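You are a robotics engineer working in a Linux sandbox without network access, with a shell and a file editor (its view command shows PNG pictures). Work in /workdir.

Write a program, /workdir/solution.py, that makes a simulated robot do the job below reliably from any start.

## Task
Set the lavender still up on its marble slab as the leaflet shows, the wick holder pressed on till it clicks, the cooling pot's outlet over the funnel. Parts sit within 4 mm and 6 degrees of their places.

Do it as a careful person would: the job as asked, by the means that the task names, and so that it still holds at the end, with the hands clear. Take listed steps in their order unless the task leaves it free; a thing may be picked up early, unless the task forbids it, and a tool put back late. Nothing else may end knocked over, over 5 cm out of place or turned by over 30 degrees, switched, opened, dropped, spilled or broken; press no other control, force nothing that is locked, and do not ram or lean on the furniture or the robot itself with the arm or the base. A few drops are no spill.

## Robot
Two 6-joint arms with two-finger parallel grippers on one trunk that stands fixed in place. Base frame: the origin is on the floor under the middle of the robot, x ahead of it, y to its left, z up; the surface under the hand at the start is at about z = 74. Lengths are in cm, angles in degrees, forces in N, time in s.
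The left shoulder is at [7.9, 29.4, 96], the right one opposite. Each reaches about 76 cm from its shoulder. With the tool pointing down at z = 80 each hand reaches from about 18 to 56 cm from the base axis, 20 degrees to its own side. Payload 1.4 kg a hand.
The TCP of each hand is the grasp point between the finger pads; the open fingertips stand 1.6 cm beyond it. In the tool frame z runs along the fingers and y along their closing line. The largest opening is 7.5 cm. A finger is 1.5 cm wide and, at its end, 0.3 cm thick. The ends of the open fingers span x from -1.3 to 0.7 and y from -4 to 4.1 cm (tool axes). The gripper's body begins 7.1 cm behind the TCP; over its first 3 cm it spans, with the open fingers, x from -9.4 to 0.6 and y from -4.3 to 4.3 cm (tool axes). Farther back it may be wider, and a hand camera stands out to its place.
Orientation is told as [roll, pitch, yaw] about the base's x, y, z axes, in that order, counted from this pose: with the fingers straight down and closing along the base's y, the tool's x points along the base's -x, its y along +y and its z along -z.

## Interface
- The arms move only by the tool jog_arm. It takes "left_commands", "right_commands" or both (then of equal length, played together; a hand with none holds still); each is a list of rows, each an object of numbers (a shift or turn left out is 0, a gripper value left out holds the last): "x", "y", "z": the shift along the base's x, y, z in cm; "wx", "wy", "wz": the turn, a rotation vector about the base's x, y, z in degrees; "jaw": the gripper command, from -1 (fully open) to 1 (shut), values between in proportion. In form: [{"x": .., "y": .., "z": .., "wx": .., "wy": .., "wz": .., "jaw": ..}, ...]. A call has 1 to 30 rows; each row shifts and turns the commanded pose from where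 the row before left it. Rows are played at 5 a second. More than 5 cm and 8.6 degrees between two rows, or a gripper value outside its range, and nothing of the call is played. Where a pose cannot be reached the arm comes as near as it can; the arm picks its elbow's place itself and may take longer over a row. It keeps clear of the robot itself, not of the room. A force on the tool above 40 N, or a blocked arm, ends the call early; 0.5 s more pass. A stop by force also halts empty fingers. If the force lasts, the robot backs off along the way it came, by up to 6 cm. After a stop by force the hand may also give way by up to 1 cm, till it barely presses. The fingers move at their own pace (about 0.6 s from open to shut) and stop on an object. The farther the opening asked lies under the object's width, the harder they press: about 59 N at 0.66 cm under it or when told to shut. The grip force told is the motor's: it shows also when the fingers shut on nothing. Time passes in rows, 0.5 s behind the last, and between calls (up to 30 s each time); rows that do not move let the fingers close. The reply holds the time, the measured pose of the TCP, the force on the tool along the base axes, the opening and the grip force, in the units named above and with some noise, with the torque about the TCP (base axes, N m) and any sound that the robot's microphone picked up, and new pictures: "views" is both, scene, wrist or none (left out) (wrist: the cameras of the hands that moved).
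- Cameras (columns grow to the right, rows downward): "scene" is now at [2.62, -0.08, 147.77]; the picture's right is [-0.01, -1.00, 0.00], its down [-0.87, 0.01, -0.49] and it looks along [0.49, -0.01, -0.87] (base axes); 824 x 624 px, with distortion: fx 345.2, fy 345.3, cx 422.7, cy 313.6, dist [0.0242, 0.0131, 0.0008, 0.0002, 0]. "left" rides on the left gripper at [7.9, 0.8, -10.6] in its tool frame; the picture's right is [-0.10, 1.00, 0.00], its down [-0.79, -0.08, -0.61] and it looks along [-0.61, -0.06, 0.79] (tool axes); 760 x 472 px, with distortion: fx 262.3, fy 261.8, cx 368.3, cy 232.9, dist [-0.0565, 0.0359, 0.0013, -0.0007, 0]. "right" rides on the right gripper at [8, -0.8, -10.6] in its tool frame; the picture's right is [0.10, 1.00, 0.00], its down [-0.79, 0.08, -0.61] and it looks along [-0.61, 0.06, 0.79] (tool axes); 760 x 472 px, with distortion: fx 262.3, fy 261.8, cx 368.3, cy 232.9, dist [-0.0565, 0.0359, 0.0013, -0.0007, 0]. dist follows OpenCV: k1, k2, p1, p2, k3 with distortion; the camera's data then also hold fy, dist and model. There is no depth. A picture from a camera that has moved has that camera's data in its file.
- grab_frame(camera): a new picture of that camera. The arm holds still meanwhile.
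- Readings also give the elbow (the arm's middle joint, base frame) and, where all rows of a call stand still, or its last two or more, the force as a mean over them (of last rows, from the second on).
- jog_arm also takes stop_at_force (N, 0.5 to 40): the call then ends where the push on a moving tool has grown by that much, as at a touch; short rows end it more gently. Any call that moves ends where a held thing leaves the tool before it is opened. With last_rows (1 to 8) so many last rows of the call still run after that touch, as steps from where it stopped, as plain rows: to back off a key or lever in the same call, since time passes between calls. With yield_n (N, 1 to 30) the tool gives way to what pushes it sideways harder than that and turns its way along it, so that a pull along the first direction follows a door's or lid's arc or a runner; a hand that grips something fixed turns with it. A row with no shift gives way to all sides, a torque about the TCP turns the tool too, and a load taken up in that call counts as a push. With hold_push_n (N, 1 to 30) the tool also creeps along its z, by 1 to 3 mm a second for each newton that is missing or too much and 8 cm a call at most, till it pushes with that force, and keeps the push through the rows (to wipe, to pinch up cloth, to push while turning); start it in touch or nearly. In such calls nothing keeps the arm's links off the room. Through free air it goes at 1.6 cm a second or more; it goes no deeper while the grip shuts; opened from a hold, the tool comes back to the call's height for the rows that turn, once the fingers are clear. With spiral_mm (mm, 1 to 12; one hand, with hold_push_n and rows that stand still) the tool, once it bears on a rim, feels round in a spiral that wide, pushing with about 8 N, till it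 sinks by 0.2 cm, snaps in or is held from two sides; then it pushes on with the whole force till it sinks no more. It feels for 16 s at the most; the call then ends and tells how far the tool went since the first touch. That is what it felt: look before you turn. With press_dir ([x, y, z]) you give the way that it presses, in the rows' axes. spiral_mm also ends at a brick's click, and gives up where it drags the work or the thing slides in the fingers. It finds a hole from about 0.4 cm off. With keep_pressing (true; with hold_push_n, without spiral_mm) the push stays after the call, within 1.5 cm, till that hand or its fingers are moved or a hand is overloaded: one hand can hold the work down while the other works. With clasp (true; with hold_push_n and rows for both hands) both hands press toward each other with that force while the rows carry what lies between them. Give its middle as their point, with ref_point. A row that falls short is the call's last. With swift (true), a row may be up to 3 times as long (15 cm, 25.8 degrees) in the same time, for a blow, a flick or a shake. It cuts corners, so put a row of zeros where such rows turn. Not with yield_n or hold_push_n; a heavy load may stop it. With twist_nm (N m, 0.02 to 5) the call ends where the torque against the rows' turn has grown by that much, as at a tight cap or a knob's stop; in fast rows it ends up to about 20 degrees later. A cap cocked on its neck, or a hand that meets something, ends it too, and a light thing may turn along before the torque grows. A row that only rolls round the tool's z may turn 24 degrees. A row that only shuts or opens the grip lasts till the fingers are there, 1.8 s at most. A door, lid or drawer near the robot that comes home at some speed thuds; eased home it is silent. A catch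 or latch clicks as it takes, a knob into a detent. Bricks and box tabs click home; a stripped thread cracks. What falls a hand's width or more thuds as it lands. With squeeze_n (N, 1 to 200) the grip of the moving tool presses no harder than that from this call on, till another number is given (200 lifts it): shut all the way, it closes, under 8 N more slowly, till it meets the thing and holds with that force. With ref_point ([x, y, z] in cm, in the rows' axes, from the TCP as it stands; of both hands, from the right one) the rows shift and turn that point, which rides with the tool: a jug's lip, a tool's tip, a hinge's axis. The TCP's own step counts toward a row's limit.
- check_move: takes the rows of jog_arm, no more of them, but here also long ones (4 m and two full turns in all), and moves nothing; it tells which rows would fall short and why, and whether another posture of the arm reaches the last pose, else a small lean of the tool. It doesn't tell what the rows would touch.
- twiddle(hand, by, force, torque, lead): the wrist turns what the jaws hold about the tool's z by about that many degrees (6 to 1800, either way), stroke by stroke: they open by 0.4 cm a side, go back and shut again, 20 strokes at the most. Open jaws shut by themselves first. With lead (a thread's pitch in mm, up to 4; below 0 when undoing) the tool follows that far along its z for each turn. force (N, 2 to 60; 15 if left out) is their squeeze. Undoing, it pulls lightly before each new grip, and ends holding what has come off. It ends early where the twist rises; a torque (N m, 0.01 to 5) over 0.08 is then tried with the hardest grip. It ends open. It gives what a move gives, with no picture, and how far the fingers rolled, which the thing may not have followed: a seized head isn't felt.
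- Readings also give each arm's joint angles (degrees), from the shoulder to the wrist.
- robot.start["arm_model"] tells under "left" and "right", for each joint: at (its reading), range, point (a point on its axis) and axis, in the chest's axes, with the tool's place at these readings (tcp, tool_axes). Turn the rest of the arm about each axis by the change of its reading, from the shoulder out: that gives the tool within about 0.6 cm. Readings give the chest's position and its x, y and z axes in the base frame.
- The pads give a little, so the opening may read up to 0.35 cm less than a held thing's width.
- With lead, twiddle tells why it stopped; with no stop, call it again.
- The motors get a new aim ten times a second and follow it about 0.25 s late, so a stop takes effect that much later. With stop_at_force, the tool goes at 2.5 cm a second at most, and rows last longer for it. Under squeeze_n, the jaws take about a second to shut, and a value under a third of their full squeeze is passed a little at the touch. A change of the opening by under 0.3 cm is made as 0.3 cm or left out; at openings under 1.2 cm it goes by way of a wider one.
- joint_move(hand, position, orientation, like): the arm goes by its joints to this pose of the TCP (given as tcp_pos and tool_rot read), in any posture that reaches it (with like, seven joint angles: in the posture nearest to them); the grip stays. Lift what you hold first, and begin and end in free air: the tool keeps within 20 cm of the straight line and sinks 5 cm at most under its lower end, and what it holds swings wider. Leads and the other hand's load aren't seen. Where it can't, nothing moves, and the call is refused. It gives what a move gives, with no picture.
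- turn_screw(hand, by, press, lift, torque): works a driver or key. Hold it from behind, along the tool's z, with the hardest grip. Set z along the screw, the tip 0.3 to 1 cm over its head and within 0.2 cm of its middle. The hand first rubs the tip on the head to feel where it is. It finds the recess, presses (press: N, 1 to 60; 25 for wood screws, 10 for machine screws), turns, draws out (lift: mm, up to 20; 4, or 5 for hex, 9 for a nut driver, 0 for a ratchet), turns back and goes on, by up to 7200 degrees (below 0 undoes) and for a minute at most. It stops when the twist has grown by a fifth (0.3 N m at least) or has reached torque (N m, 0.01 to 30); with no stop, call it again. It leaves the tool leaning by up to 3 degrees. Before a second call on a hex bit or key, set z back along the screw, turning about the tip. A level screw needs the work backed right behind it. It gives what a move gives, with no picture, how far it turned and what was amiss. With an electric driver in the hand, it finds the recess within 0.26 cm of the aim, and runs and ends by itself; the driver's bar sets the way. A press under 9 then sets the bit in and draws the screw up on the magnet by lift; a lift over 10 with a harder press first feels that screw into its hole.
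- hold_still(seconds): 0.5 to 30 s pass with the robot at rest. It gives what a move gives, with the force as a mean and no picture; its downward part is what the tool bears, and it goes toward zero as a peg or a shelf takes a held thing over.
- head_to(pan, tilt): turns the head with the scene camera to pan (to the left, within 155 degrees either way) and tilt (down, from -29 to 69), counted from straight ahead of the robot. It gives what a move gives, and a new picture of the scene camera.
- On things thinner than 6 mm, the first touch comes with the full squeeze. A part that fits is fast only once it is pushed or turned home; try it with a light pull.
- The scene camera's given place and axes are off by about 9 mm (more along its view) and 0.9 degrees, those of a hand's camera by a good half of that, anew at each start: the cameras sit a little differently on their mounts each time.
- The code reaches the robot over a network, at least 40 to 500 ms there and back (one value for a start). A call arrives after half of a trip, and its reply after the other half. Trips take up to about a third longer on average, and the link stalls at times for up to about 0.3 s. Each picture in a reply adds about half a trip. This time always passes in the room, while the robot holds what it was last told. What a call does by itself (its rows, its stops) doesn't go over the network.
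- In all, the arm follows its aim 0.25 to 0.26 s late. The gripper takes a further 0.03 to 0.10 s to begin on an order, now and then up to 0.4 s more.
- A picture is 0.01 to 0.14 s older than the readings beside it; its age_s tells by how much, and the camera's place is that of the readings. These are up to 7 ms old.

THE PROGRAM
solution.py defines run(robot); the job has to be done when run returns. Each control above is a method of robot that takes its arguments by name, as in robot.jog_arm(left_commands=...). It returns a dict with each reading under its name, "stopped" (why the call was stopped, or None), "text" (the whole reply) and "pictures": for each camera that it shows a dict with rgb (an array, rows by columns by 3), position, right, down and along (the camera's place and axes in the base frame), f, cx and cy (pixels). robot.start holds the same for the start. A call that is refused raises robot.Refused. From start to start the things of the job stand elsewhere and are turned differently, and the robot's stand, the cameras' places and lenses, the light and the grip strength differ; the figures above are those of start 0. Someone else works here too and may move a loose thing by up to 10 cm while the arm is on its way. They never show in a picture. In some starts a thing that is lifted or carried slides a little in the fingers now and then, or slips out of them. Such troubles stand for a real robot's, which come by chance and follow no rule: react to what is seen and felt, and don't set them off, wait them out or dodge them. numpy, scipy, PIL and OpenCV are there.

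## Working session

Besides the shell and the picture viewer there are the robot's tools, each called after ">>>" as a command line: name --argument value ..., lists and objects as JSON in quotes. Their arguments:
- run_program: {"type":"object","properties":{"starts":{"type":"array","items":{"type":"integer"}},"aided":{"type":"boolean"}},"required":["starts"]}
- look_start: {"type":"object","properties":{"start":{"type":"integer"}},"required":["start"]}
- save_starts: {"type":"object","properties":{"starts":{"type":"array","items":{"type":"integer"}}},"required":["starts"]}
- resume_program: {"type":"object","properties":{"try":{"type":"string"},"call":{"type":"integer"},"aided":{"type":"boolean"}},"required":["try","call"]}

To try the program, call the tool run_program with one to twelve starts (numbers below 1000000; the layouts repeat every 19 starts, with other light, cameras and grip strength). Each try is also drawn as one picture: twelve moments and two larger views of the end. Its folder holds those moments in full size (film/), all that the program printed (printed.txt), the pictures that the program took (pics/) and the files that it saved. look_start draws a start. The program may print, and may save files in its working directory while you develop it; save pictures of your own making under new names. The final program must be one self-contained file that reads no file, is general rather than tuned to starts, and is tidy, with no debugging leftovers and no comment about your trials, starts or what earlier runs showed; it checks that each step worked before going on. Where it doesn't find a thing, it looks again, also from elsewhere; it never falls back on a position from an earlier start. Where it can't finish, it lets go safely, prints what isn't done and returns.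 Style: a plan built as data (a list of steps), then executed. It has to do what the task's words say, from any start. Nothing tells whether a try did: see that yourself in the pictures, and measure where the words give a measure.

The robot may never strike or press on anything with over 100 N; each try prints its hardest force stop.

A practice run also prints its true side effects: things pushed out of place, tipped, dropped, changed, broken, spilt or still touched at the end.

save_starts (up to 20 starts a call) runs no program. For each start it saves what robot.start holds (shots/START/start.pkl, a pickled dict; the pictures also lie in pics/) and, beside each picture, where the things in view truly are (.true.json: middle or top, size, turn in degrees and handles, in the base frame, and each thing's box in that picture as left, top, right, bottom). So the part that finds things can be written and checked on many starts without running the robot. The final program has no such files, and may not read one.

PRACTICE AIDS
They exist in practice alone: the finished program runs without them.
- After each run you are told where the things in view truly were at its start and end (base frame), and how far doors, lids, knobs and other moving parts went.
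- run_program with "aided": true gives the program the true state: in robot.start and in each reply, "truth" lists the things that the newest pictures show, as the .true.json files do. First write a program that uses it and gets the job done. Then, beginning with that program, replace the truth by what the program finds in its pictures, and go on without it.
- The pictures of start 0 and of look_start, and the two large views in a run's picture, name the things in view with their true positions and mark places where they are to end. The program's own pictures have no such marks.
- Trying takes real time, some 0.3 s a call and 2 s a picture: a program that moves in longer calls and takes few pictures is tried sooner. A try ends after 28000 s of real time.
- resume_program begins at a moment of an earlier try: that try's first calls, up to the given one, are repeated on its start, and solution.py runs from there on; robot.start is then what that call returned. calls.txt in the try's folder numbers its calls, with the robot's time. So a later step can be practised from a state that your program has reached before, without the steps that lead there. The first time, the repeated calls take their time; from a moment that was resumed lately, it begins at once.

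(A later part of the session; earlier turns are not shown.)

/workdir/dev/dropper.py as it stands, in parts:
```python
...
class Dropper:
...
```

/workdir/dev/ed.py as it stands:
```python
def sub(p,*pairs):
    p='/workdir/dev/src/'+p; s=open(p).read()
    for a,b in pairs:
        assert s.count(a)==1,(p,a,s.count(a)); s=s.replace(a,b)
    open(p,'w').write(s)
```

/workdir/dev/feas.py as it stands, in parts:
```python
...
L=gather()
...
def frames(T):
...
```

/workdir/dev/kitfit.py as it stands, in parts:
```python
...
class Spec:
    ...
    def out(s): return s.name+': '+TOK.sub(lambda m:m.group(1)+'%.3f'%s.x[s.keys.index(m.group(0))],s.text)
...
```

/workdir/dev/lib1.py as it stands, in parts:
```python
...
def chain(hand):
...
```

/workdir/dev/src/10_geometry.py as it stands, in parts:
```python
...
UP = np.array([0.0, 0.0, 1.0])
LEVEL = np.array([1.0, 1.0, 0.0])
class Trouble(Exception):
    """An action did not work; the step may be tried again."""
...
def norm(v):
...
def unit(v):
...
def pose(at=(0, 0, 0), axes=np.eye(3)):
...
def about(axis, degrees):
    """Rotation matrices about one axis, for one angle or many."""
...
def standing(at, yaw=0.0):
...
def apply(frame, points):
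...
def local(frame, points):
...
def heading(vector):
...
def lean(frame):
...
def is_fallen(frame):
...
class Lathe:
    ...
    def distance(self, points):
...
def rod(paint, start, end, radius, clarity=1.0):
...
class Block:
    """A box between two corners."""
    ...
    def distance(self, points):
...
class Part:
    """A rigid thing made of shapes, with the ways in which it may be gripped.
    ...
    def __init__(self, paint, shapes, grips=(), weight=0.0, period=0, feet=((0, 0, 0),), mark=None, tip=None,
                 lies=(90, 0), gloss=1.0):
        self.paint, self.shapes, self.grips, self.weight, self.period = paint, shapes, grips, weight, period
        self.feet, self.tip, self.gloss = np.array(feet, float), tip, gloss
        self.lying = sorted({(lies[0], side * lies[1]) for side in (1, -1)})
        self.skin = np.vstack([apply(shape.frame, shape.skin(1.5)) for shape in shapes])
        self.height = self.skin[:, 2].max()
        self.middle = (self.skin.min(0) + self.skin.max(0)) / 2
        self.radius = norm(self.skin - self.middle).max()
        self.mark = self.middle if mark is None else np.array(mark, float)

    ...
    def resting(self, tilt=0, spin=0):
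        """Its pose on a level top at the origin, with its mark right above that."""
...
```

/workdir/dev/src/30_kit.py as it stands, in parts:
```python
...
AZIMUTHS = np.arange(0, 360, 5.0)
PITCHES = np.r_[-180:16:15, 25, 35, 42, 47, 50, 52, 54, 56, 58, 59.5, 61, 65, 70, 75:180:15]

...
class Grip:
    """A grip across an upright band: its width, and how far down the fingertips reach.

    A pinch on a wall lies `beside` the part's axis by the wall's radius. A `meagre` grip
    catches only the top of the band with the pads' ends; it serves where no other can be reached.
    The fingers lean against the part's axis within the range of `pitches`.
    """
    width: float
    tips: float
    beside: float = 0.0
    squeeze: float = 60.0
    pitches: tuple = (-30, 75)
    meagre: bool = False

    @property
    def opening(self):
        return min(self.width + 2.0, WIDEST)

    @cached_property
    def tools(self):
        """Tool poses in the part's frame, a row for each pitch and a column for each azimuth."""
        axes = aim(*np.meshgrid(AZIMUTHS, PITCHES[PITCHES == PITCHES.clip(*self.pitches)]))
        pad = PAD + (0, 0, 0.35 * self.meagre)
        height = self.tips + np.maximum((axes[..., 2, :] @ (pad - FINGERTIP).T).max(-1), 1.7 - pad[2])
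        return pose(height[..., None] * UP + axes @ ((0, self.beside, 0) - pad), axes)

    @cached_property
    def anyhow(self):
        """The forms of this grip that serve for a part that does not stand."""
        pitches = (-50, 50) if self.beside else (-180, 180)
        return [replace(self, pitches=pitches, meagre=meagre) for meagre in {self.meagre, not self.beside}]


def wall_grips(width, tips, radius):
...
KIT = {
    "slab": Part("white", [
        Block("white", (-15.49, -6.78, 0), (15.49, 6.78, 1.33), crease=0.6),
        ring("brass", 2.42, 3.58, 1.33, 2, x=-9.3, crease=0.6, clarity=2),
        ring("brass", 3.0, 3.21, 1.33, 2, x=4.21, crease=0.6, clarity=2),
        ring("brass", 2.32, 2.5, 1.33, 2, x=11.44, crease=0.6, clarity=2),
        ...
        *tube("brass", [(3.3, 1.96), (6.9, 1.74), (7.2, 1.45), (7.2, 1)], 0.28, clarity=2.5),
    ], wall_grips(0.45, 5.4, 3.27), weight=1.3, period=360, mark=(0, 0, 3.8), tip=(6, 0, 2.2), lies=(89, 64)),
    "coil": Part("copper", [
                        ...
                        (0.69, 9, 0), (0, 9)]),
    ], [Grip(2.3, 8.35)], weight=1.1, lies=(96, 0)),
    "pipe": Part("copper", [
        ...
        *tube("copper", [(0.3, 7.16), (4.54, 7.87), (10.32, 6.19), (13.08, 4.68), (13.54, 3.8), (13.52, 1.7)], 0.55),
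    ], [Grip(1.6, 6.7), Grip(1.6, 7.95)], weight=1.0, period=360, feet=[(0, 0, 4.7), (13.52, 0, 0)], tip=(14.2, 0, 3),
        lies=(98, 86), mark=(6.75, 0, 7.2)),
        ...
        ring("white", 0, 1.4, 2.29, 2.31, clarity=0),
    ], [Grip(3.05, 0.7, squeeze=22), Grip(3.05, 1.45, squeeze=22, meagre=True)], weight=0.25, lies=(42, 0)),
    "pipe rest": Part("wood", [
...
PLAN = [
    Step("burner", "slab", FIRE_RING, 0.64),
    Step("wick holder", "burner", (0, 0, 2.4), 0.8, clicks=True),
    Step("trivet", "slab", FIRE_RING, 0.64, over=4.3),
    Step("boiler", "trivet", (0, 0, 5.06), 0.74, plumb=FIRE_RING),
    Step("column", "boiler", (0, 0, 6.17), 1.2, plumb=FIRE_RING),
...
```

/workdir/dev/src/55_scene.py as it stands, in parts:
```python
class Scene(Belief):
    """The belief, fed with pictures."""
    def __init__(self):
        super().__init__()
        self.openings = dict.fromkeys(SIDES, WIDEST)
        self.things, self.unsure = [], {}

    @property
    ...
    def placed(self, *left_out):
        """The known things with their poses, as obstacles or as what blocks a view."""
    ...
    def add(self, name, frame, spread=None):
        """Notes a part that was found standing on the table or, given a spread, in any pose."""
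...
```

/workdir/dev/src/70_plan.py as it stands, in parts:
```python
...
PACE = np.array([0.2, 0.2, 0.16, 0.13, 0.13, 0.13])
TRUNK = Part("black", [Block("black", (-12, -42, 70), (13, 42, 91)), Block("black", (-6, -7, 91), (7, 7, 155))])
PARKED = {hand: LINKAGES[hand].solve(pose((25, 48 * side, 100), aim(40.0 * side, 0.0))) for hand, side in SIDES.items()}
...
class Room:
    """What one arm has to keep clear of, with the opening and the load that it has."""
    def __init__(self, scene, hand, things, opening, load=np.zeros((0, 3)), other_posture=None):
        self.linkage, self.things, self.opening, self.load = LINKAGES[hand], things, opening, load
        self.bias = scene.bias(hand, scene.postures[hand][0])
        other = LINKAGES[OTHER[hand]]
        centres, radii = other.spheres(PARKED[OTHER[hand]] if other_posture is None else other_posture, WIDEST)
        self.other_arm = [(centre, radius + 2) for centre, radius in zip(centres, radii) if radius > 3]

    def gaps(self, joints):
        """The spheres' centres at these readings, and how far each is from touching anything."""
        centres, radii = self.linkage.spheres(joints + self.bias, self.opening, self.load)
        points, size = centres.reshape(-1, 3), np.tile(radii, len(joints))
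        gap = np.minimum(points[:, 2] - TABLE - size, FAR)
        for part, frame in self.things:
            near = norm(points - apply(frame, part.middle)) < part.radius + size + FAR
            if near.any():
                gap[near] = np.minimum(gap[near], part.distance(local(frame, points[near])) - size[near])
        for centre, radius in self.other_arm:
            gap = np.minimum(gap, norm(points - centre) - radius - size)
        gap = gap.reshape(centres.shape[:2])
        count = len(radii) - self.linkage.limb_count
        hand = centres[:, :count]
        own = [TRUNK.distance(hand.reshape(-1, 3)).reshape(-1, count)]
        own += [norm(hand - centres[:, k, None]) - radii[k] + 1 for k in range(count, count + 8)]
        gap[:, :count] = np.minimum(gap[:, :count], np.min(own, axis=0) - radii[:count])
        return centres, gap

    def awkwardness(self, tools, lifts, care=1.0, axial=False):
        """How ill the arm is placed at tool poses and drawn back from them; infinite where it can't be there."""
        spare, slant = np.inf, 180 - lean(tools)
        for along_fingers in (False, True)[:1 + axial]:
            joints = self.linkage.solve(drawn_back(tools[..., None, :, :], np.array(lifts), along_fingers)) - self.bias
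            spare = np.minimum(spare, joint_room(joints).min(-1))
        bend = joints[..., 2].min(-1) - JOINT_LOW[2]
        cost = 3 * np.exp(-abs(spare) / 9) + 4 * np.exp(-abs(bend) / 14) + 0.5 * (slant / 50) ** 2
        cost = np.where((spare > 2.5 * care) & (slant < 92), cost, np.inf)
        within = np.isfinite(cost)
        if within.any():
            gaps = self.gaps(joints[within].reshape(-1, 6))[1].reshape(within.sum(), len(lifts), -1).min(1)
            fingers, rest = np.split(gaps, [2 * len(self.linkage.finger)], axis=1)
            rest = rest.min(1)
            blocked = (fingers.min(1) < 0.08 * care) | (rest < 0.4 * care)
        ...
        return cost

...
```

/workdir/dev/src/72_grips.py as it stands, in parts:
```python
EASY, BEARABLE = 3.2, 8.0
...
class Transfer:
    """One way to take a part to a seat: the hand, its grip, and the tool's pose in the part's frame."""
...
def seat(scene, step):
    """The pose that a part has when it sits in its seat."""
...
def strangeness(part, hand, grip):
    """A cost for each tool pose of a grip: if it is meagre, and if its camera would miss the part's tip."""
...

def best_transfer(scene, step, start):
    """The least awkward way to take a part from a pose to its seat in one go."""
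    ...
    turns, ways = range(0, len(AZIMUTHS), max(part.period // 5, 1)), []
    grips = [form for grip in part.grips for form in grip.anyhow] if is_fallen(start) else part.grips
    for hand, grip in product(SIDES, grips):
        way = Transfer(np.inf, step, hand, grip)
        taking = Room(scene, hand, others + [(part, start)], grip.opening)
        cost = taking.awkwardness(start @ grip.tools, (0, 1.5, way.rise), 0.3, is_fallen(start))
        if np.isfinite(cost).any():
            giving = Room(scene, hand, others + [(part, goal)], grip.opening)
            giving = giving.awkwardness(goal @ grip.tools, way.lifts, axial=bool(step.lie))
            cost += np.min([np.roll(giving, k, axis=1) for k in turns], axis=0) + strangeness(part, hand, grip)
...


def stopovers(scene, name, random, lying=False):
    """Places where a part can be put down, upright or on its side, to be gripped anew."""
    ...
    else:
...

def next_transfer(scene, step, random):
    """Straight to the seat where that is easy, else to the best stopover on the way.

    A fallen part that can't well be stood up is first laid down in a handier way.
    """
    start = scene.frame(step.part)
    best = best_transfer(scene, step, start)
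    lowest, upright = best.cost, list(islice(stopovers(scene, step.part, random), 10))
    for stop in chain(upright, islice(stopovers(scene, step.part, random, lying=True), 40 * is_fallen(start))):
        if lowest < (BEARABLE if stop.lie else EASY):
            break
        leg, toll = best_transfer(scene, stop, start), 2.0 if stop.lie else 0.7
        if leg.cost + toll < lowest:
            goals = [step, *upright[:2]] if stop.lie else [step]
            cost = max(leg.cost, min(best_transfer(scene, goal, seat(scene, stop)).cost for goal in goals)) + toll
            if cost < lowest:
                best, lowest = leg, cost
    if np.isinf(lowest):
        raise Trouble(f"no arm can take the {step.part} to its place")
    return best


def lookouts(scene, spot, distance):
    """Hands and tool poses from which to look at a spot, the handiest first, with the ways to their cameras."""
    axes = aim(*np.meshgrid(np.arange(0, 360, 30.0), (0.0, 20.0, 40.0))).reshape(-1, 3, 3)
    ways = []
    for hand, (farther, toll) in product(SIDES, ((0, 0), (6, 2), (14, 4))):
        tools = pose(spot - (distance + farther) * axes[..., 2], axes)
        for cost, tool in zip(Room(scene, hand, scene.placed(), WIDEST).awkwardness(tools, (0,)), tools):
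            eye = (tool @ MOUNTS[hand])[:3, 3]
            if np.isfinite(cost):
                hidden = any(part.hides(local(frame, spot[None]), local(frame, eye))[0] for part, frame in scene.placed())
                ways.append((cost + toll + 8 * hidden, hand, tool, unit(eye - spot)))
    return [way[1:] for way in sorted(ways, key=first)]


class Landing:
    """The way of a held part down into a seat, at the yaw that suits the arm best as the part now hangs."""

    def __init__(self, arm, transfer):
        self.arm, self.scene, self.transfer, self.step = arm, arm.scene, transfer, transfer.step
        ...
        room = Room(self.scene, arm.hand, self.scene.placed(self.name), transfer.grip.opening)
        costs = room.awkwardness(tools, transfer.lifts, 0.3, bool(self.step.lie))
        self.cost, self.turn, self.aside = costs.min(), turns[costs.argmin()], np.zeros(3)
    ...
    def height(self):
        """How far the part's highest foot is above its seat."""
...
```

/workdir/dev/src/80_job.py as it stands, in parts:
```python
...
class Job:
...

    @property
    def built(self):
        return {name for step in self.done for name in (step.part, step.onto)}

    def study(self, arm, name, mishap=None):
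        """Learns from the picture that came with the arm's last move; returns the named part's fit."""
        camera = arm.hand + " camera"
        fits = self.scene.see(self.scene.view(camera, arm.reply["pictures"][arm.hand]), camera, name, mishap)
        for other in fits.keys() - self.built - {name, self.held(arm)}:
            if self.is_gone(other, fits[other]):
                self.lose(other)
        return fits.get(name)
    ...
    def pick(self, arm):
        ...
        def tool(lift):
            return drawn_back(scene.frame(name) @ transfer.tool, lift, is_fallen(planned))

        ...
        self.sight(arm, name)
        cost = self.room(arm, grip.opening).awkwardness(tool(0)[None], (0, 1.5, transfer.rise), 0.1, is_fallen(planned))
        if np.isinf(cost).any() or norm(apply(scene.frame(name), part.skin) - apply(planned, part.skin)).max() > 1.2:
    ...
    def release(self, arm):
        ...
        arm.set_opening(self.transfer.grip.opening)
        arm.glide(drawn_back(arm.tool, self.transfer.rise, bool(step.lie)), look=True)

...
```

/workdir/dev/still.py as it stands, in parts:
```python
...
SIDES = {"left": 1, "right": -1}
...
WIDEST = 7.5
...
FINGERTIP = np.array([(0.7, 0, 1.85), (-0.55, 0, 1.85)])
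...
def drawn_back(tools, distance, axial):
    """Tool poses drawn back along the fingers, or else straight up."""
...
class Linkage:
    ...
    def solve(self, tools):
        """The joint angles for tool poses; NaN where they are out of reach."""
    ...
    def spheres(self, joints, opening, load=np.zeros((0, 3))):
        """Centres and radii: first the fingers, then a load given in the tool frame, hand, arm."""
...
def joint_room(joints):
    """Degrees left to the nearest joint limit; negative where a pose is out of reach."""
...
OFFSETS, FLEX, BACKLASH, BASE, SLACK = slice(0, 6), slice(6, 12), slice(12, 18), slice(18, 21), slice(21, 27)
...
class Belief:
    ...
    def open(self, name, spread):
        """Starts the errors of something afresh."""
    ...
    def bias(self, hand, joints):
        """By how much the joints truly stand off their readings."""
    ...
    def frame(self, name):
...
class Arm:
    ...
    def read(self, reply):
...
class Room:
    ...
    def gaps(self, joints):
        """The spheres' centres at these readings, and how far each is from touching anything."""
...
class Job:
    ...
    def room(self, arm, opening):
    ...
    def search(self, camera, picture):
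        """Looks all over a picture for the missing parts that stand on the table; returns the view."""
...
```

```bash
cd /workdir/dev && python - <<'E'
from ed import sub
sub('70_plan.py',
('''TRUNK = Part("black", [Block("black", (-12, -42, 70), (13, 42, 91)), Block("black", (-6, -7, 91), (7, 7, 155))])''',
'''TRUNK = Part("black", [Block("black", (-12, -46, 70), (17.3, 46, 87)), Block("black", (-6, -7, 87), (7, 7, 155)),
                       *(rod("black", (6, 30 * side, 87), (6, 30 * side, 100), 8.5) for side in SIDES.values())])'''),
('''        self.bias = scene.bias(hand, scene.postures[hand][0])
''','''        self.bias, self.shift = scene.bias(hand, scene.postures[hand][0]), scene.errors[hand][BASE]
        self.setbacks = [apply(tool, 10 * np.eye(3)) for failed, tool in scene.setbacks if failed == hand]
'''),
('''        centres, radii = self.linkage.spheres(joints + self.bias, self.opening, self.load)
''','''        centres, radii = self.linkage.spheres(joints + self.bias, self.opening, self.load)
        centres += self.shift
'''),
('''            joints = self.linkage.solve(drawn_back(tools[..., None, :, :], np.array(lifts), along_fingers)) - self.bias
''','''            ways = pose(-self.shift) @ drawn_back(tools[..., None, :, :], np.array(lifts), along_fingers)
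            joints = self.linkage.solve(ways) - self.bias
'''),
('''        cost = np.where((spare > 2.5 * care)''','''        cost += sum(2.5 * np.exp(-norm(apply(tools, 10 * np.eye(3)) - marks).max(-1) / 3) for marks in self.setbacks)
        cost = np.where((spare > 2.5 * care)'''),
)
sub('55_scene.py',('''        self.things, self.unsure = [], {}
''','''        self.things, self.unsure, self.setbacks = [], {}, []
'''))
sub('30_kit.py',
('''    The fingers lean against the part's axis within the range of `pitches`.
''','''    The fingers lean against the band's axis within the range of `pitches`. A band that is
    not upright is `set` at some x and z of the part, with its axis tilted by some degrees.
'''),
('''    meagre: bool = False
''','''    meagre: bool = False
    set: tuple = (0, 0, 0)
    play: float = 2.0
'''),
('min(self.width + 2.0, WIDEST)','min(self.width + self.play, WIDEST)'),
('''        return pose(height[..., None] * UP + axes @ ((0, self.beside, 0) - pad), axes)
''','''        band = pose((self.set[0], 0, self.set[1]), about((0, 1, 0), self.set[2]))
        return band @ pose(height[..., None] * UP + axes @ ((0, self.beside, 0) - pad), axes)
'''),
('''        return [replace(self, pitches=pitches, meagre=meagre) for meagre in {self.meagre, not self.beside}]
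''','''        return [replace(self, pitches=pitches, meagre=meagre, play=1.4) for meagre in {self.meagre, not self.beside}]
'''),
('''[Grip(1.6, 6.7), Grip(1.6, 7.95)], weight=1.0,''','''[Grip(1.6, 6.7), Grip(1.6, 7.95)], spare_grips=[Grip(1.1, -0.9, set=(7.4, 7.04, 106))], weight=1.0,'''),
('''wall_grips(0.45, 5.4, 3.27), weight=1.3,''','''wall_grips(0.45, 5.4, 3.27), spare_grips=[Grip(6.84, 4.2)], weight=1.3,'''),
('''[Grip(2.3, 8.35)], weight=1.1,''','''[Grip(2.3, 8.35)], spare_grips=[Grip(0.96, 6.5)], weight=1.1,'''),
('''Grip(3.05, 1.45, squeeze=22, meagre=True)]''','''*(Grip(3.05, tips, squeeze=22, meagre=True) for tips in (1.45, 1.8))]'''),
('''25, 35, 42, 47, 50, 52, 54, 56, 58, 59.5, 61, 65''','''25, 35, 42, 47, 50, 52, 54, 55, 56, 58, 59.5, 61, 65'''),
)
sub('10_geometry.py',
('''                 lies=(90, 0), gloss=1.0):
''','''                 lies=(90, 0), gloss=1.0, spare_grips=()):
'''),
('''        self.feet, self.tip, self.gloss = np.array(feet, float), tip, gloss
''','''        self.feet, self.tip, self.gloss = np.array(feet, float), tip, gloss
        self.fallen_grips = [form for grip in (*grips, *spare_grips) for form in grip.anyhow]
'''))
sub('72_grips.py',
('''    grips = [form for grip in part.grips for form in grip.anyhow] if is_fallen(start) else part.grips
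    for hand, grip in product(SIDES, grips):
''','''    for hand, grip in product(SIDES, part.fallen_grips if is_fallen(start) else part.grips):
'''),
('''    @property
    def rise(self):
        """How far the hand draws back from the part to be clear of it."""
        part = KIT[self.step.part]
        return max(part.height - self.grip.tips + 2.2, 4.5, (self.grip not in part.grips) * min(part.radius + 1, 7))
''','''    @property
    def axial(self):
        """Whether the hand comes and goes along its fingers, as for a fallen part, rather than straight down and up."""
        return self.grip not in KIT[self.step.part].grips

    @property
    def rise(self):
        """How far the hand draws back from the part to be clear of it."""
        part = KIT[self.step.part]
        return max(min(part.radius + 1, 7) if self.axial else part.height - self.grip.tips + 2.2, 4.5)
'''),
('0.3, is_fallen(start))','0.3, way.axial)'),
('axial=bool(step.lie))','axial=way.axial)'),
('0.3, bool(self.step.lie))','0.3, transfer.axial)'),
)
sub('80_job.py',
('lift, is_fallen(planned))','lift, transfer.axial)'),
('0.1, is_fallen(planned))','0.1, transfer.axial)'),
('self.transfer.rise, bool(step.lie))','self.transfer.rise, self.transfer.axial)'),
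)
E
./build.sh; cat > ff.py <<'E'
"""feasibility of taking fallen parts"""
from feas import *
def case(a):
    n,k,rep=a; r=np.random.default_rng([k,rep,len(n)]); W=frames(L[k]); sc=S.Scene(); t0=time.time()
    for m,F in W.items(): sc.add(m,F)
    for st in PLAN:
        if st.part==n: break
        sc.frames[st.part]=seat(sc,st)
    a=apply(W[n],KIT[n].mark)[0]; b=apply(seat(sc,st),KIT[n].mark)[0]; at=a+(b-a)*r.choice([0,0,.1,.3,.6]); part=KIT[n]
    for i in range(900):
        F=standing(np.r_[at[:2]+r.normal(0,1.5+i/25,2),74],r.uniform(0,360) if n!='pipe' else heading(W[n][:3,0])+r.normal(0,40)-90*r.choice([1,-1]))@part.resting(*part.lying[r.integers(len(part.lying))])
        if F[0,3]>22 and all(p.distance(local(G,apply(F,part.skin))).min()>0 for p,G in sc.placed(n)): break
    sc.frames[n]=F; out=[]; worst=0
    for leg in range(4):
        try: t=next_transfer(sc,st,r)
        except Trouble: worst=np.inf; break
        out.append(f'{"" if t.step==st else "_" if t.step.lie else "*"}{t.hand[0]}{t.grip.width}{"m"*t.grip.meagre}/{180-lean(sc.frame(n)@t.tool):.0f}({t.cost:.0f})'); worst=max(worst,t.cost)
        if t.step==st: break
        part=KIT[n]; turns=standing((0,0,0),np.arange(0,360.,part.period or 5)); G=seat(sc,t.step)@turns; sc.frames[n]=G[0] if not t.step.lie and not part.period else G[Room(sc,t.hand,sc.placed(n),t.grip.opening).awkwardness(G@t.tool,t.lifts,.3,t.axial).argmin()]
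    else: worst=np.inf
    return n,worst,f'{k}:{apply(F,part.mark)[0,:2].round()} '+' '.join(out)+(' X' if worst>99 else '')+f' {time.time()-t0:.0f}s'
if __name__=='__main__':
    names=[n for n in KIT if n.split()[0] in sys.argv[1:] and KIT[n].grips]
    with Pool(2) as p:
        for n in names:
            R=p.map(case,[(n,k,int(os.environ.get('REP',0))) for k in range(19)],1); w=np.array([x[1] for x in R])
            print(n,'inf',np.isinf(w).sum(),'>8',(w>8).sum(),'\n  '+' | '.join(x[2] for x in R if x[1]>float(os.environ.get('SHOW',6))),flush=True)
E
export OMP_NUM_THREADS=1 OPENBLAS_NUM_THREADS=1; time SHOW=0 python ff.py pipe
```

```text
pipe inf 14 >8 15 
  0:[ 68. -45.]  X 38s | 1:[ 65. -41.]  X 35s | 2:[ 46. -14.]  X 131s | 3:[ 65. -25.]  X 31s | 4:[ 49. -21.]  X 100s | 5:[ 67. -41.]  X 27s | 6:[ 71. -28.]  X 36s | 7:[ 61. -47.]  X 33s | 8:[48. -3.]  X 108s | 9:[ 63. -39.]  X 41s | 10:[ 56. -24.] r1.1m/14(7) 10s | 11:[ 54. -28.] *r1.6m/38(6) r1.6/50(3) 38s | 12:[ 53. -24.] _r1.1m/2(6) *r1.6m/37(6) r1.6/47(2) 118s | 13:[ 79. -35.]  X 13s | 14:[ 57. -31.]  X 42s | 15:[ 49. -20.]  X 101s | 16:[ 63. -49.] *r1.6m/38(7) r1.6/50(2) 11s | 17:[ 66. -35.] *r1.6m/38(10) r1.6/47(2) 44s | 18:[ 74. -35.]  X 39s
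real	8m30.919s
user	16m19.709s
sys	0m10.378s
```

```bash
cd /workdir/dev && python - <<'E'
from feas import *
np.set_printoptions(linewidth=200,precision=2,suppress=True)
part=KIT['pipe']; sc=S.Scene()
F=standing((58,-25,74),180)@part.resting(98,86); print(apply(F,np.array([(0,0,4.7),(0,0,6),(0,0,8),(0,0,9.48),(4.54,0,7.87),(7.4,0,7.04),(10.3,0,6.2),(13.5,0,3.8),(13.5,0,1.4),(13.5,0,0)])))
for g in part.fallen_grips:
    P=PITCHES[PITCHES==PITCHES.clip(*g.pitches)]; room=Room(sc,'right',[(part,F)],g.opening); T=F@g.tools; q=room.linkage.solve(T); ok=joint_room(q)>1
    gp=room.gaps(q[ok])[1]; nf=2*len(room.linkage.finger); f=gp[:,:nf].min(1); r=gp[:,nf:].min(1); idx=np.argwhere(ok); o=np.argsort(-np.minimum(f,r))[:5]
    print(g.width,g.tips,g.meagre,[(P[idx[i,0]].item(),AZIMUTHS[idx[i,1]].item(),f[i].round(2).item(),r[i].round(1).item()) for i in o])
E
python tr.py 030_start12 pipe | tail -3;  python tr.py 030_start13 pipe | tail -3;  python tr.py 030_start14 pipe | tail -3; python tr.py 029_start45 pipe | tail
```

```text
[[ 60.41 -18.27  75.53]
 [ 59.12 -18.27  75.35]
 [ 57.14 -18.27  75.07]
 [ 55.68 -18.27  74.86]
 [ 57.32 -22.8   74.77]
 [ 58.16 -25.65  74.69]
 [ 59.02 -28.54  74.61]
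 [ 61.43 -31.73  74.72]
 [ 63.81 -31.73  75.05]
 [ 65.2  -31.73  75.25]]
1.6 6.7 False [(-60.0, 80.0, -0.53, 3.7), (-90.0, 85.0, -0.55, 4.0), (-75.0, 85.0, -0.55, 4.0), (-60.0, 85.0, -0.56, 3.9), (-45.0, 105.0, -0.58, 0.4)]
1.6 6.7 True [(-75.0, 125.0, -0.41, 4.0), (-75.0, 120.0, -0.45, 4.0), (-60.0, 120.0, -0.49, 4.0), (-75.0, 130.0, -0.51, 4.0), (-60.0, 125.0, -0.52, 3.8)]
1.6 7.95 False [(-90.0, 95.0, -0.09, 4.0), (-75.0, 95.0, -0.21, 4.0), (-90.0, 100.0, -0.22, 4.0), (-60.0, 95.0, -0.28, 4.0), (-45.0, 95.0, -0.29, 0.2)]
1.6 7.95 True [(-60.0, 95.0, 0.03, 4.0), (-75.0, 100.0, 0.01, 4.0), (-75.0, 95.0, -0.03, 4.0), (-45.0, 95.0, -0.04, 0.4), (-60.0, 90.0, -0.06, 4.0)]
1.1 -0.9 False [(-105.0, 80.0, -0.24, 4.0), (-120.0, 85.0, -0.24, 2.9), (-90.0, 80.0, -0.28, 4.0), (-105.0, 85.0, -0.31, 4.0), (-120.0, 80.0, -0.31, 2.7)]
1.1 -0.9 True [(-105.0, 80.0, 0.11, 4.0), (-90.0, 80.0, 0.08, 4.0), (-105.0, 85.0, 0.04, 4.0), (90.0, 265.0, 0.03, 4.0), (-90.0, 85.0, 0.02, 4.0)]
63..67 during pipe: pipe [ 60.9 -34.5  79.4] -82.0 0 -> [ 60.8 -34.5  83.6] -82.0 0
67..75 during pipe: pipe [ 60.8 -34.5  83.6] -82.0 0 -> [ 61.7 -25.8  75. ] -27.0 99
126..130 during pipe: pipe [ 65.4 -44.2  79.4] -102.0 0 -> [ 65.5 -44.1  83.6] -101.0 1
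130..138 during pipe: pipe [ 65.5 -44.1  83.6] -101.0 1 -> [ 62.6 -37.2  77.2] -103.0 100
251..259 during pipe: pipe [ 57.5 -42.9  79.4] -91.0 0 -> [ 53.1 -41.5  76.8] -117.0 98
261 Trouble with the pipe: the pipe is not where it should be.
268 Trouble with the pipe: the pipe is not where it should be.
275 Trouble with the pipe: the pipe is not where it should be.
282 Trouble with the pipe: the pipe is not where it should be.
289 Trouble with the pipe: the pipe is not where it should be.
296 Trouble with the pipe: the pipe is not where it should be.
303 Trouble with the pipe: the pipe is not where it should be.
303 Stopped: the pipe does not get to its place.
307 Not done: pipe onto dome, thermometer onto pipe.
```

```bash
cd /workdir/dev && python - <<'E'
from ed import sub
sub('30_kit.py',
('''    A pinch on a wall lies `beside` the part's axis by the wall's radius. A `meagre` grip
    catches only the top of the band with the pads' ends; it serves where no other can be reached.
    The fingers lean against the band's axis within the range of `pitches`. A band that is
    not upright is `set` at some x and z of the part, with its axis tilted by some degrees.
''','''    A pinch on a wall lies `beside` the part's axis by the wall's radius. A `meagre` grip
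    catches only the top of the band with the pads' ends; it serves where no other can be reached.
    The fingers lean against the band's axis within the range of `pitches`, pass it by their `bite`
    at most, and open by some `play` more than the width. A band that is not upright has an
    `origin`: x and z in the part's frame, and the tilt of its axis.
'''),
('''    set: tuple = (0, 0, 0)
    play: float = 2.0
''','''    bite: float = 2.0
    play: float = 2.0
    origin: tuple = (0, 0, 0)
'''),
('''        band = pose((self.set[0], 0, self.set[1]), about((0, 1, 0), self.set[2]))
        return band @ pose(height[..., None] * UP + axes @ ((0, self.beside, 0) - pad), axes)
''','''        inward = unit(axes[..., 2] * LEVEL)
        excess = np.maximum((inward[..., None, :] @ axes @ (FINGERTIP - pad).T).max(-1) - self.bite, 0)
        band = pose((self.origin[0], 0, self.origin[1]), about((0, 1, 0), self.origin[2]))
        return band @ pose(height[..., None] * UP - excess * inward + axes @ ((0, self.beside, 0) - pad), axes)
'''),
('''        pitches = (-50, 50) if self.beside else (-180, 180)
        return [replace(self, pitches=pitches, meagre=meagre, play=1.4) for meagre in {self.meagre, not self.beside}]
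''','''        if self.beside:
            return [replace(self, pitches=(-50, 50))]
        around = replace(self, pitches=(-180, 180), play=1.4)
        return [around] * (not self.meagre) + [replace(around, meagre=True, bite=0.45)]
'''),
('set=(7.4, 7.04, 106)','origin=(7.4, 7.04, 106)'),
('''    @cached_property
    def anyhow(self):''','''    def anyhow(self):'''),
)
sub('10_geometry.py',('in grip.anyhow]','in grip.anyhow()]'))
s=open('src/72_grips.py').read()
a=s.index('def best_transfer('); b=s.index('def stopovers(')
s=s[:a]+s[b:]
a=s.index('def next_transfer('); b=s.index('def lookouts(')
s=s[:a]+'''def next_transfer(scene, step, random):
    """The least awkward way to a part's seat where that is easy, else to the best stopover on the way.

    A fallen part that can't well be stood up is first laid down in a handier way.
    """
    part, others = KIT[step.part], scene.placed(step.part)

    def pose_at(place):
        return seat(scene, place) if place else scene.frame(step.part)

    @cache
    def costs(place, hand, grip, taking):
        way, frame = Transfer(np.inf, place or step, hand, grip), pose_at(place)
        room = Room(scene, hand, others + [(part, frame)], grip.opening)
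        if taking:
            return room.awkwardness(frame @ grip.tools, (0, 1.5, way.rise), 0.3, way.axial) + strangeness(part, hand, grip)
        cost = room.awkwardness(frame @ grip.tools, way.lifts, axial=way.axial)
        return np.min([np.roll(cost, k, axis=1) for k in range(0, len(AZIMUTHS), max(part.period // 5, 1))], axis=0)

    def easiest(start, goal):
        ways = []
        for hand, grip in product(SIDES, part.fallen_grips if is_fallen(pose_at(start)) else part.grips):
            cost = costs(start, hand, grip, True)
            if np.isfinite(cost).any():
                cost = cost + costs(goal, hand, grip, False)
            ways.append(Transfer(cost.min(), goal, hand, grip, grip.tools.reshape(-1, 4, 4)[cost.argmin()]))
        return min(ways, key=lambda way: way.cost)

    best = easiest(None, step)
    lowest, upright = best.cost, list(islice(stopovers(scene, step.part, random), 10))
    for stop in chain(upright, islice(stopovers(scene, step.part, random, lying=True), 40 * is_fallen(pose_at(None)))):
        if lowest < (BEARABLE if stop.lie else EASY):
            break
        leg, toll = easiest(None, stop), 2.0 if stop.lie else 0.7
        if leg.cost + toll < lowest:
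            onward = min(easiest(stop, goal).cost for goal in ([step, *upright[:2]] if stop.lie else [step]))
            if max(leg.cost, onward) + toll < lowest:
                best, lowest = leg, max(leg.cost, onward) + toll
    if np.isinf(lowest):
        raise Trouble(f"no arm can take the {step.part} to its place")
    return best


'''+s[b:]
open('src/72_grips.py','w').write(s)
E
./build.sh; export OMP_NUM_THREADS=1 OPENBLAS_NUM_THREADS=1; time SHOW=0 python ff.py pipe
```

```text
pipe inf 6 >8 7 
  0:[ 68. -45.] _r1.6m/40(7) r1.1m/9(6) 24s | 1:[ 65. -41.] *r1.6m/42(10) r1.6/54(4) 14s | 2:[ 46. -14.]  X 18s | 3:[ 65. -25.] *r1.1m/44(6) r1.6/52(2) 5s | 4:[ 49. -21.]  X 29s | 5:[ 67. -41.] _r1.6m/24(6) r1.6m/33(5) 18s | 6:[ 71. -28.] _r1.6m/41(6) r1.1m/9(7) 20s | 7:[ 61. -47.]  X 1s | 8:[48. -3.] _r1.1m/28(5) *r1.6m/33(5) l1.6/58(3) 27s | 9:[ 63. -39.] _r1.6m/38(4) l1.1m/16(6) 24s | 10:[ 56. -24.] r1.1m/14(7) 4s | 11:[ 54. -28.] *r1.6m/38(5) r1.6/50(3) 18s | 12:[ 53. -24.] _r1.1m/17(3) *r1.6m/38(5) *r1.6/35(1) r1.6/47(2) 23s | 13:[ 79. -35.]  X 0s | 14:[ 57. -31.]  X 19s | 15:[ 49. -20.] _r1.6m/14(6) *r1.6m/38(5) r1.6/42(2) 43s | 16:[ 63. -49.] *r1.6m/42(6) r1.6/42(3) 6s | 17:[ 66. -35.] *r1.6m/39(7) r1.6/50(3) 6s | 18:[ 74. -35.]  X 1s
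real	2m39.960s
user	4m52.757s
sys	0m4.203s
```

```bash
cd /workdir/dev && cat > ff2.py <<'E'
from ff import *
import ff
def spy(sc,st,r):
    part=KIT[st.part]; F=sc.frame(st.part); others=sc.placed(st.part); print('z',F[:3,2],'x',F[:3,0],'at',F[:3,3])
    for h in SIDES:
        for g in part.fallen_grips:
            P=PITCHES[PITCHES==PITCHES.clip(*g.pitches)]; w=Transfer(0,st,h,g)
            c=Room(sc,h,others+[(part,F)],g.opening).awkwardness(F@g.tools,(0,1.5,w.rise),.3,True)
            if np.isfinite(c).any(): print(h,g.width,g.tips,g.meagre,np.isfinite(c).sum(),[(P[i].item(),AZIMUTHS[j].item(),c[i,j].round(1).item()) for i,j in zip(*np.unravel_index(np.argsort(c,None)[:4],c.shape))])
    print(len(list(stopovers(sc,st.part,r,True))),len(list(stopovers(sc,st.part,r))))
    raise Trouble()
ff.next_transfer=spy
for k in sys.argv[2:]: print(k); case((sys.argv[1],int(k),0))
E
python ff2.py pipe 2 4 14 7
```

```text
2
z [-0.35  0.93 -0.14] x [-0.93 -0.36 -0.07] at [ 54.37 -18.57  76.18]
right 1.1 -0.9 True 19 [(-75.0, 80.0, 0.6), (-75.0, 85.0, 0.6), (-75.0, 75.0, 0.6), (-75.0, 90.0, 0.7)]
99 9
4
z [ 0.47 -0.87 -0.14] x [ 0.88  0.48 -0.07] at [ 39.27 -18.1   76.18]
left 1.6 6.7 True 1 [(135.0, 305.0, 7.1), (165.0, 200.0, inf), (165.0, 205.0, inf), (165.0, 210.0, inf)]
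right 1.6 6.7 True 6 [(120.0, 300.0, 1.3), (105.0, 305.0, 1.3), (120.0, 305.0, 1.6), (135.0, 300.0, 1.9)]
right 1.6 7.95 True 2 [(120.0, 295.0, 1.1), (135.0, 295.0, 2.0), (165.0, 200.0, inf), (165.0, 205.0, inf)]
right 1.1 -0.9 True 19 [(105.0, 255.0, 0.6), (105.0, 250.0, 0.7), (105.0, 260.0, 0.7), (120.0, 255.0, 0.7)]
70 8
14
z [-0.61  0.78 -0.14] x [-0.78 -0.62 -0.07] at [ 67.1  -32.91  76.18]
right 1.1 -0.9 True 17 [(-60.0, 80.0, 0.9), (-60.0, 85.0, 1.0), (-60.0, 75.0, 1.1), (-60.0, 90.0, 1.3)]
176 6
7
z [-0.97  0.19 -0.14] x [-0.18 -0.98 -0.07] at [ 69.11 -41.26  76.18]
133 10
```

```bash
cd /workdir/dev && python - <<'E'
from ed import sub
sub('72_grips.py',("for goal in ([step, *upright[:2]] if stop.lie else [step]))","for goal in [step] + upright * bool(stop.lie))"))
E
./build.sh; export OMP_NUM_THREADS=1 OPENBLAS_NUM_THREADS=1; time SHOW=0 python ff.py pipe;  time timeout 380 python ff.py pot coil
```

```text
pipe inf 5 >8 7 
  0:[ 68. -45.] _r1.6m/40(7) r1.1m/9(6) 26s | 1:[ 65. -41.] *r1.6m/42(10) r1.6/54(4) 15s | 2:[ 46. -14.] _r1.1m/17(3) *r1.6m/30(9) r1.6/70(5) 74s | 3:[ 65. -25.] *r1.1m/44(6) r1.6/52(2) 5s | 4:[ 49. -21.]  X 29s | 5:[ 67. -41.] _r1.6m/24(6) r1.6m/33(5) 20s | 6:[ 71. -28.] _r1.6m/41(6) r1.1m/9(7) 19s | 7:[ 61. -47.]  X 1s | 8:[48. -3.] _r1.1m/28(5) *r1.6m/33(5) l1.6/58(3) 26s | 9:[ 63. -39.] _r1.6m/38(4) l1.1m/9(7) 14s | 10:[ 56. -24.] r1.1m/14(7) 3s | 11:[ 54. -28.] *r1.6m/38(5) r1.6/50(3) 17s | 12:[ 53. -24.] _r1.1m/17(3) *r1.6m/38(5) *r1.6/35(1) r1.6/47(2) 28s | 13:[ 79. -35.]  X 0s | 14:[ 57. -31.]  X 18s | 15:[ 49. -20.] _r1.1m/13(3) *r1.6m/38(6) r1.6/42(2) 41s | 16:[ 63. -49.] *r1.6m/42(6) r1.6/42(3) 6s | 17:[ 66. -35.] *r1.6m/39(7) r1.6/50(3) 7s | 18:[ 74. -35.]  X 1s
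pot inf 0 >8 0 
  12:[ 25. -25.] *l6.84/45(6) l0.45/25(1) 16s | 14:[ 38. -25.] l6.84/31(7) 10s | 15:[ 39. -27.] *l6.84/50(7) r0.45/35(1) 15s | 18:[ 45. -24.] _r6.84/4(3) *r6.84/47(7) r0.45/25(1) 30s
coil inf 1 >8 3 
  5:[ 78. -44.] _r2.3m/58(9) l2.3/23(3) 35s | 9:[ 66. -35.] _r2.3m/37(10) l2.3/32(3) 33s | 11:[ 64. -38.]  X 1s
real	3m5.968s
user	5m45.075s
sys	0m4.978s

real	5m32.659s
user	10m25.988s
sys	0m11.617s
```

```bash
cd /workdir/dev && export OMP_NUM_THREADS=1 OPENBLAS_NUM_THREADS=1; time python fake.py 10 12 4 15 29 48 67 86 | sed 's/| sim.*low/| low/' | cut -c1-420
```

```text
10 bul25 wil42 trl25 bol35 col47 sir42 dol42 flr15 fur15 per15 po*r25 por15 cor35 pir47 thr60(12) [The still is set up.] | low (np.float64(0.07), 0, 'wick holder') ['wick holder:[-0.21  0.23 -0.02]', 'boiler:[-0.24 -0.15 -0.11]', 'column:[ 0.1  -0.16  0.36]', 'pot:None', 'pot:[-0.19 -0.27 -0.2 ]', 'thermometer:[-0.27  0.03 -0.18]']
12 bul15 wil15 trl15 bol15 col25 sil25 dol35 flr25 fur25 per0 por25 cor25 pir47 thr42 [The still is set up.] | low (np.float64(0.01), 39, 'pipe') ['wick holder:[-0.22  0.14  0.07]', 'boiler:[-0.04  0.23 -0.18]', 'pedestal:[-0.15 -0.15 -0.13]']
4 bul15 wil15 trl15 bol25 col35 sil25 dol35 flr15 fur15 per25 por0 cor25 pir47 thr42 [The still is set up.] | low (np.float64(0.02), 39, 'pipe') ['flask:[-0.25 -0.21 -0.16]', 'pedestal:[-0.17 -0.21 -0.15]', 'pipe:[ 0.08 -0.2   0.15]']
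15 bul15 wil25 trl15 bol15 col25 sil30 dol35 flr25 fur25 per0 por15 cor25 pir35 thr42 [The still is set up.] | low (np.float64(-0.06), 39, 'pipe') ['burner:[-0.17  0.15 -0.17]', 'trivet:[-0.15  0.26 -0.24]', 'boiler:[-0.21 -0.01 -0.01]', 'pedestal:[-0.14 -0.15 -0.16]']
29 bul25 wil42 trl25 bol35 col47 sir42 dol42 flr15 fur15 per15 po*r35 por42 cor35 pir47 thr60(13) [The still is set up.] | low (np.float64(0.0), 39, 'pipe') ['burner:[-0.24  0.05 -0.3 ]', 'column:[-0.21 -0.22 -0.04]', 'dome:[ 0.05  0.3  -0.14]', 'pot:None']
48 bul25 wil42 trl25 bol35 col47 sir42 dol42 flr15 fur15 per15 po*r35 por35 cor35 pir47 thr60(12) [The still is set up.] | low (np.float64(-0.24), 39, 'pipe') ['pot:None', 'pipe:[-0.25 -0.05 -0.13]']
67 bul25 wil42 trl25 bol35 col47 sir42 dol42 flr15 fur15 per15 po*r35 po*l15 pol50 cor25 pir47 thr60(11) [The still is set up.] | low (np.float64(-0.07), 39, 'pipe') ['boiler:[-0.23 -0.14  0.03]', 'pedestal:[-0.26 -0.03 -0.06]', 'pot:None', 'pot:None']
86 bul25 wil42 trl25 bol35 col47 sir42 dol42 flr15 fur15 per15 po*r35 por47 cor35 pir47 thr60(12) [The still is set up.] | low (np.float64(-0.27), 93, 'thermometer') ['burner:[-0.26  0.16 -0.29]', 'sieve:[-0.21 -0.15 -0.19]', 'flask:[-0.22 -0.09 -0.13]', 'pedestal:[-0.3  -0.2  -0.24]', 'pot:None', 'pipe:[ 0.03 -0.3  -0.1 ]', 'thermometer:[-0.2   0.05 -0.12]']
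real	3m25.024s
user	6m43.637s
sys	0m2.586s
```

```bash
cd /workdir/dev && cat > exp9.py <<'E'
"""the real plan with drops put in"""
import os,re,logger
from dropper import Dropper
DROPS={32:['pot'],33:['sieve','thermometer'],34:['wick holder','pipe'],35:['boiler','coil'],36:['funnel','pedestal'],37:['dome','flask'],29:['burner','column']}
def run(robot):
    k=int(re.search(r'start(\d+)',os.getcwd())[1]); D=Dropper(k); todo=list(DROPS.get(k,[])); logger.CAP=620
    def want(st):
        if st['step'] in todo: todo.remove(st['step']); return True
    D.want=want; logger.run(robot,hook=D)
E
head -12 exp6.py | cut -c1-200; cp -r src src_v7; cat > ../solution.py <<'E'
import sys; sys.path.insert(0,'/workdir/dev')
from exp9 import run
E
```

```text
"""drops every part once, and takes pictures of how it lies"""
import numpy as np, still as S, logger, traceback, cv2, pickle
from still import *
from dropper import Dropper
logger.CAP=700
def close_looks(job,spot):
    axes=aim(*np.meshgrid(np.arange(0,360,45.0),(0.0,20.0,40.0))).reshape(-1,3,3); tools=pose(spot-9*axes[...,2],axes); ways=[]
    for arm in job.arms.values():
        cost=Room(job.scene,arm.hand,job.scene.placed(),WIDEST).awkwardness(tools,(0,))
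        ways+=[(c,arm,t) for c,t in zip(cost,tools) if np.isfinite(c)]
    ways.sort(key=first); return ways
def main(robot,st,put):
```

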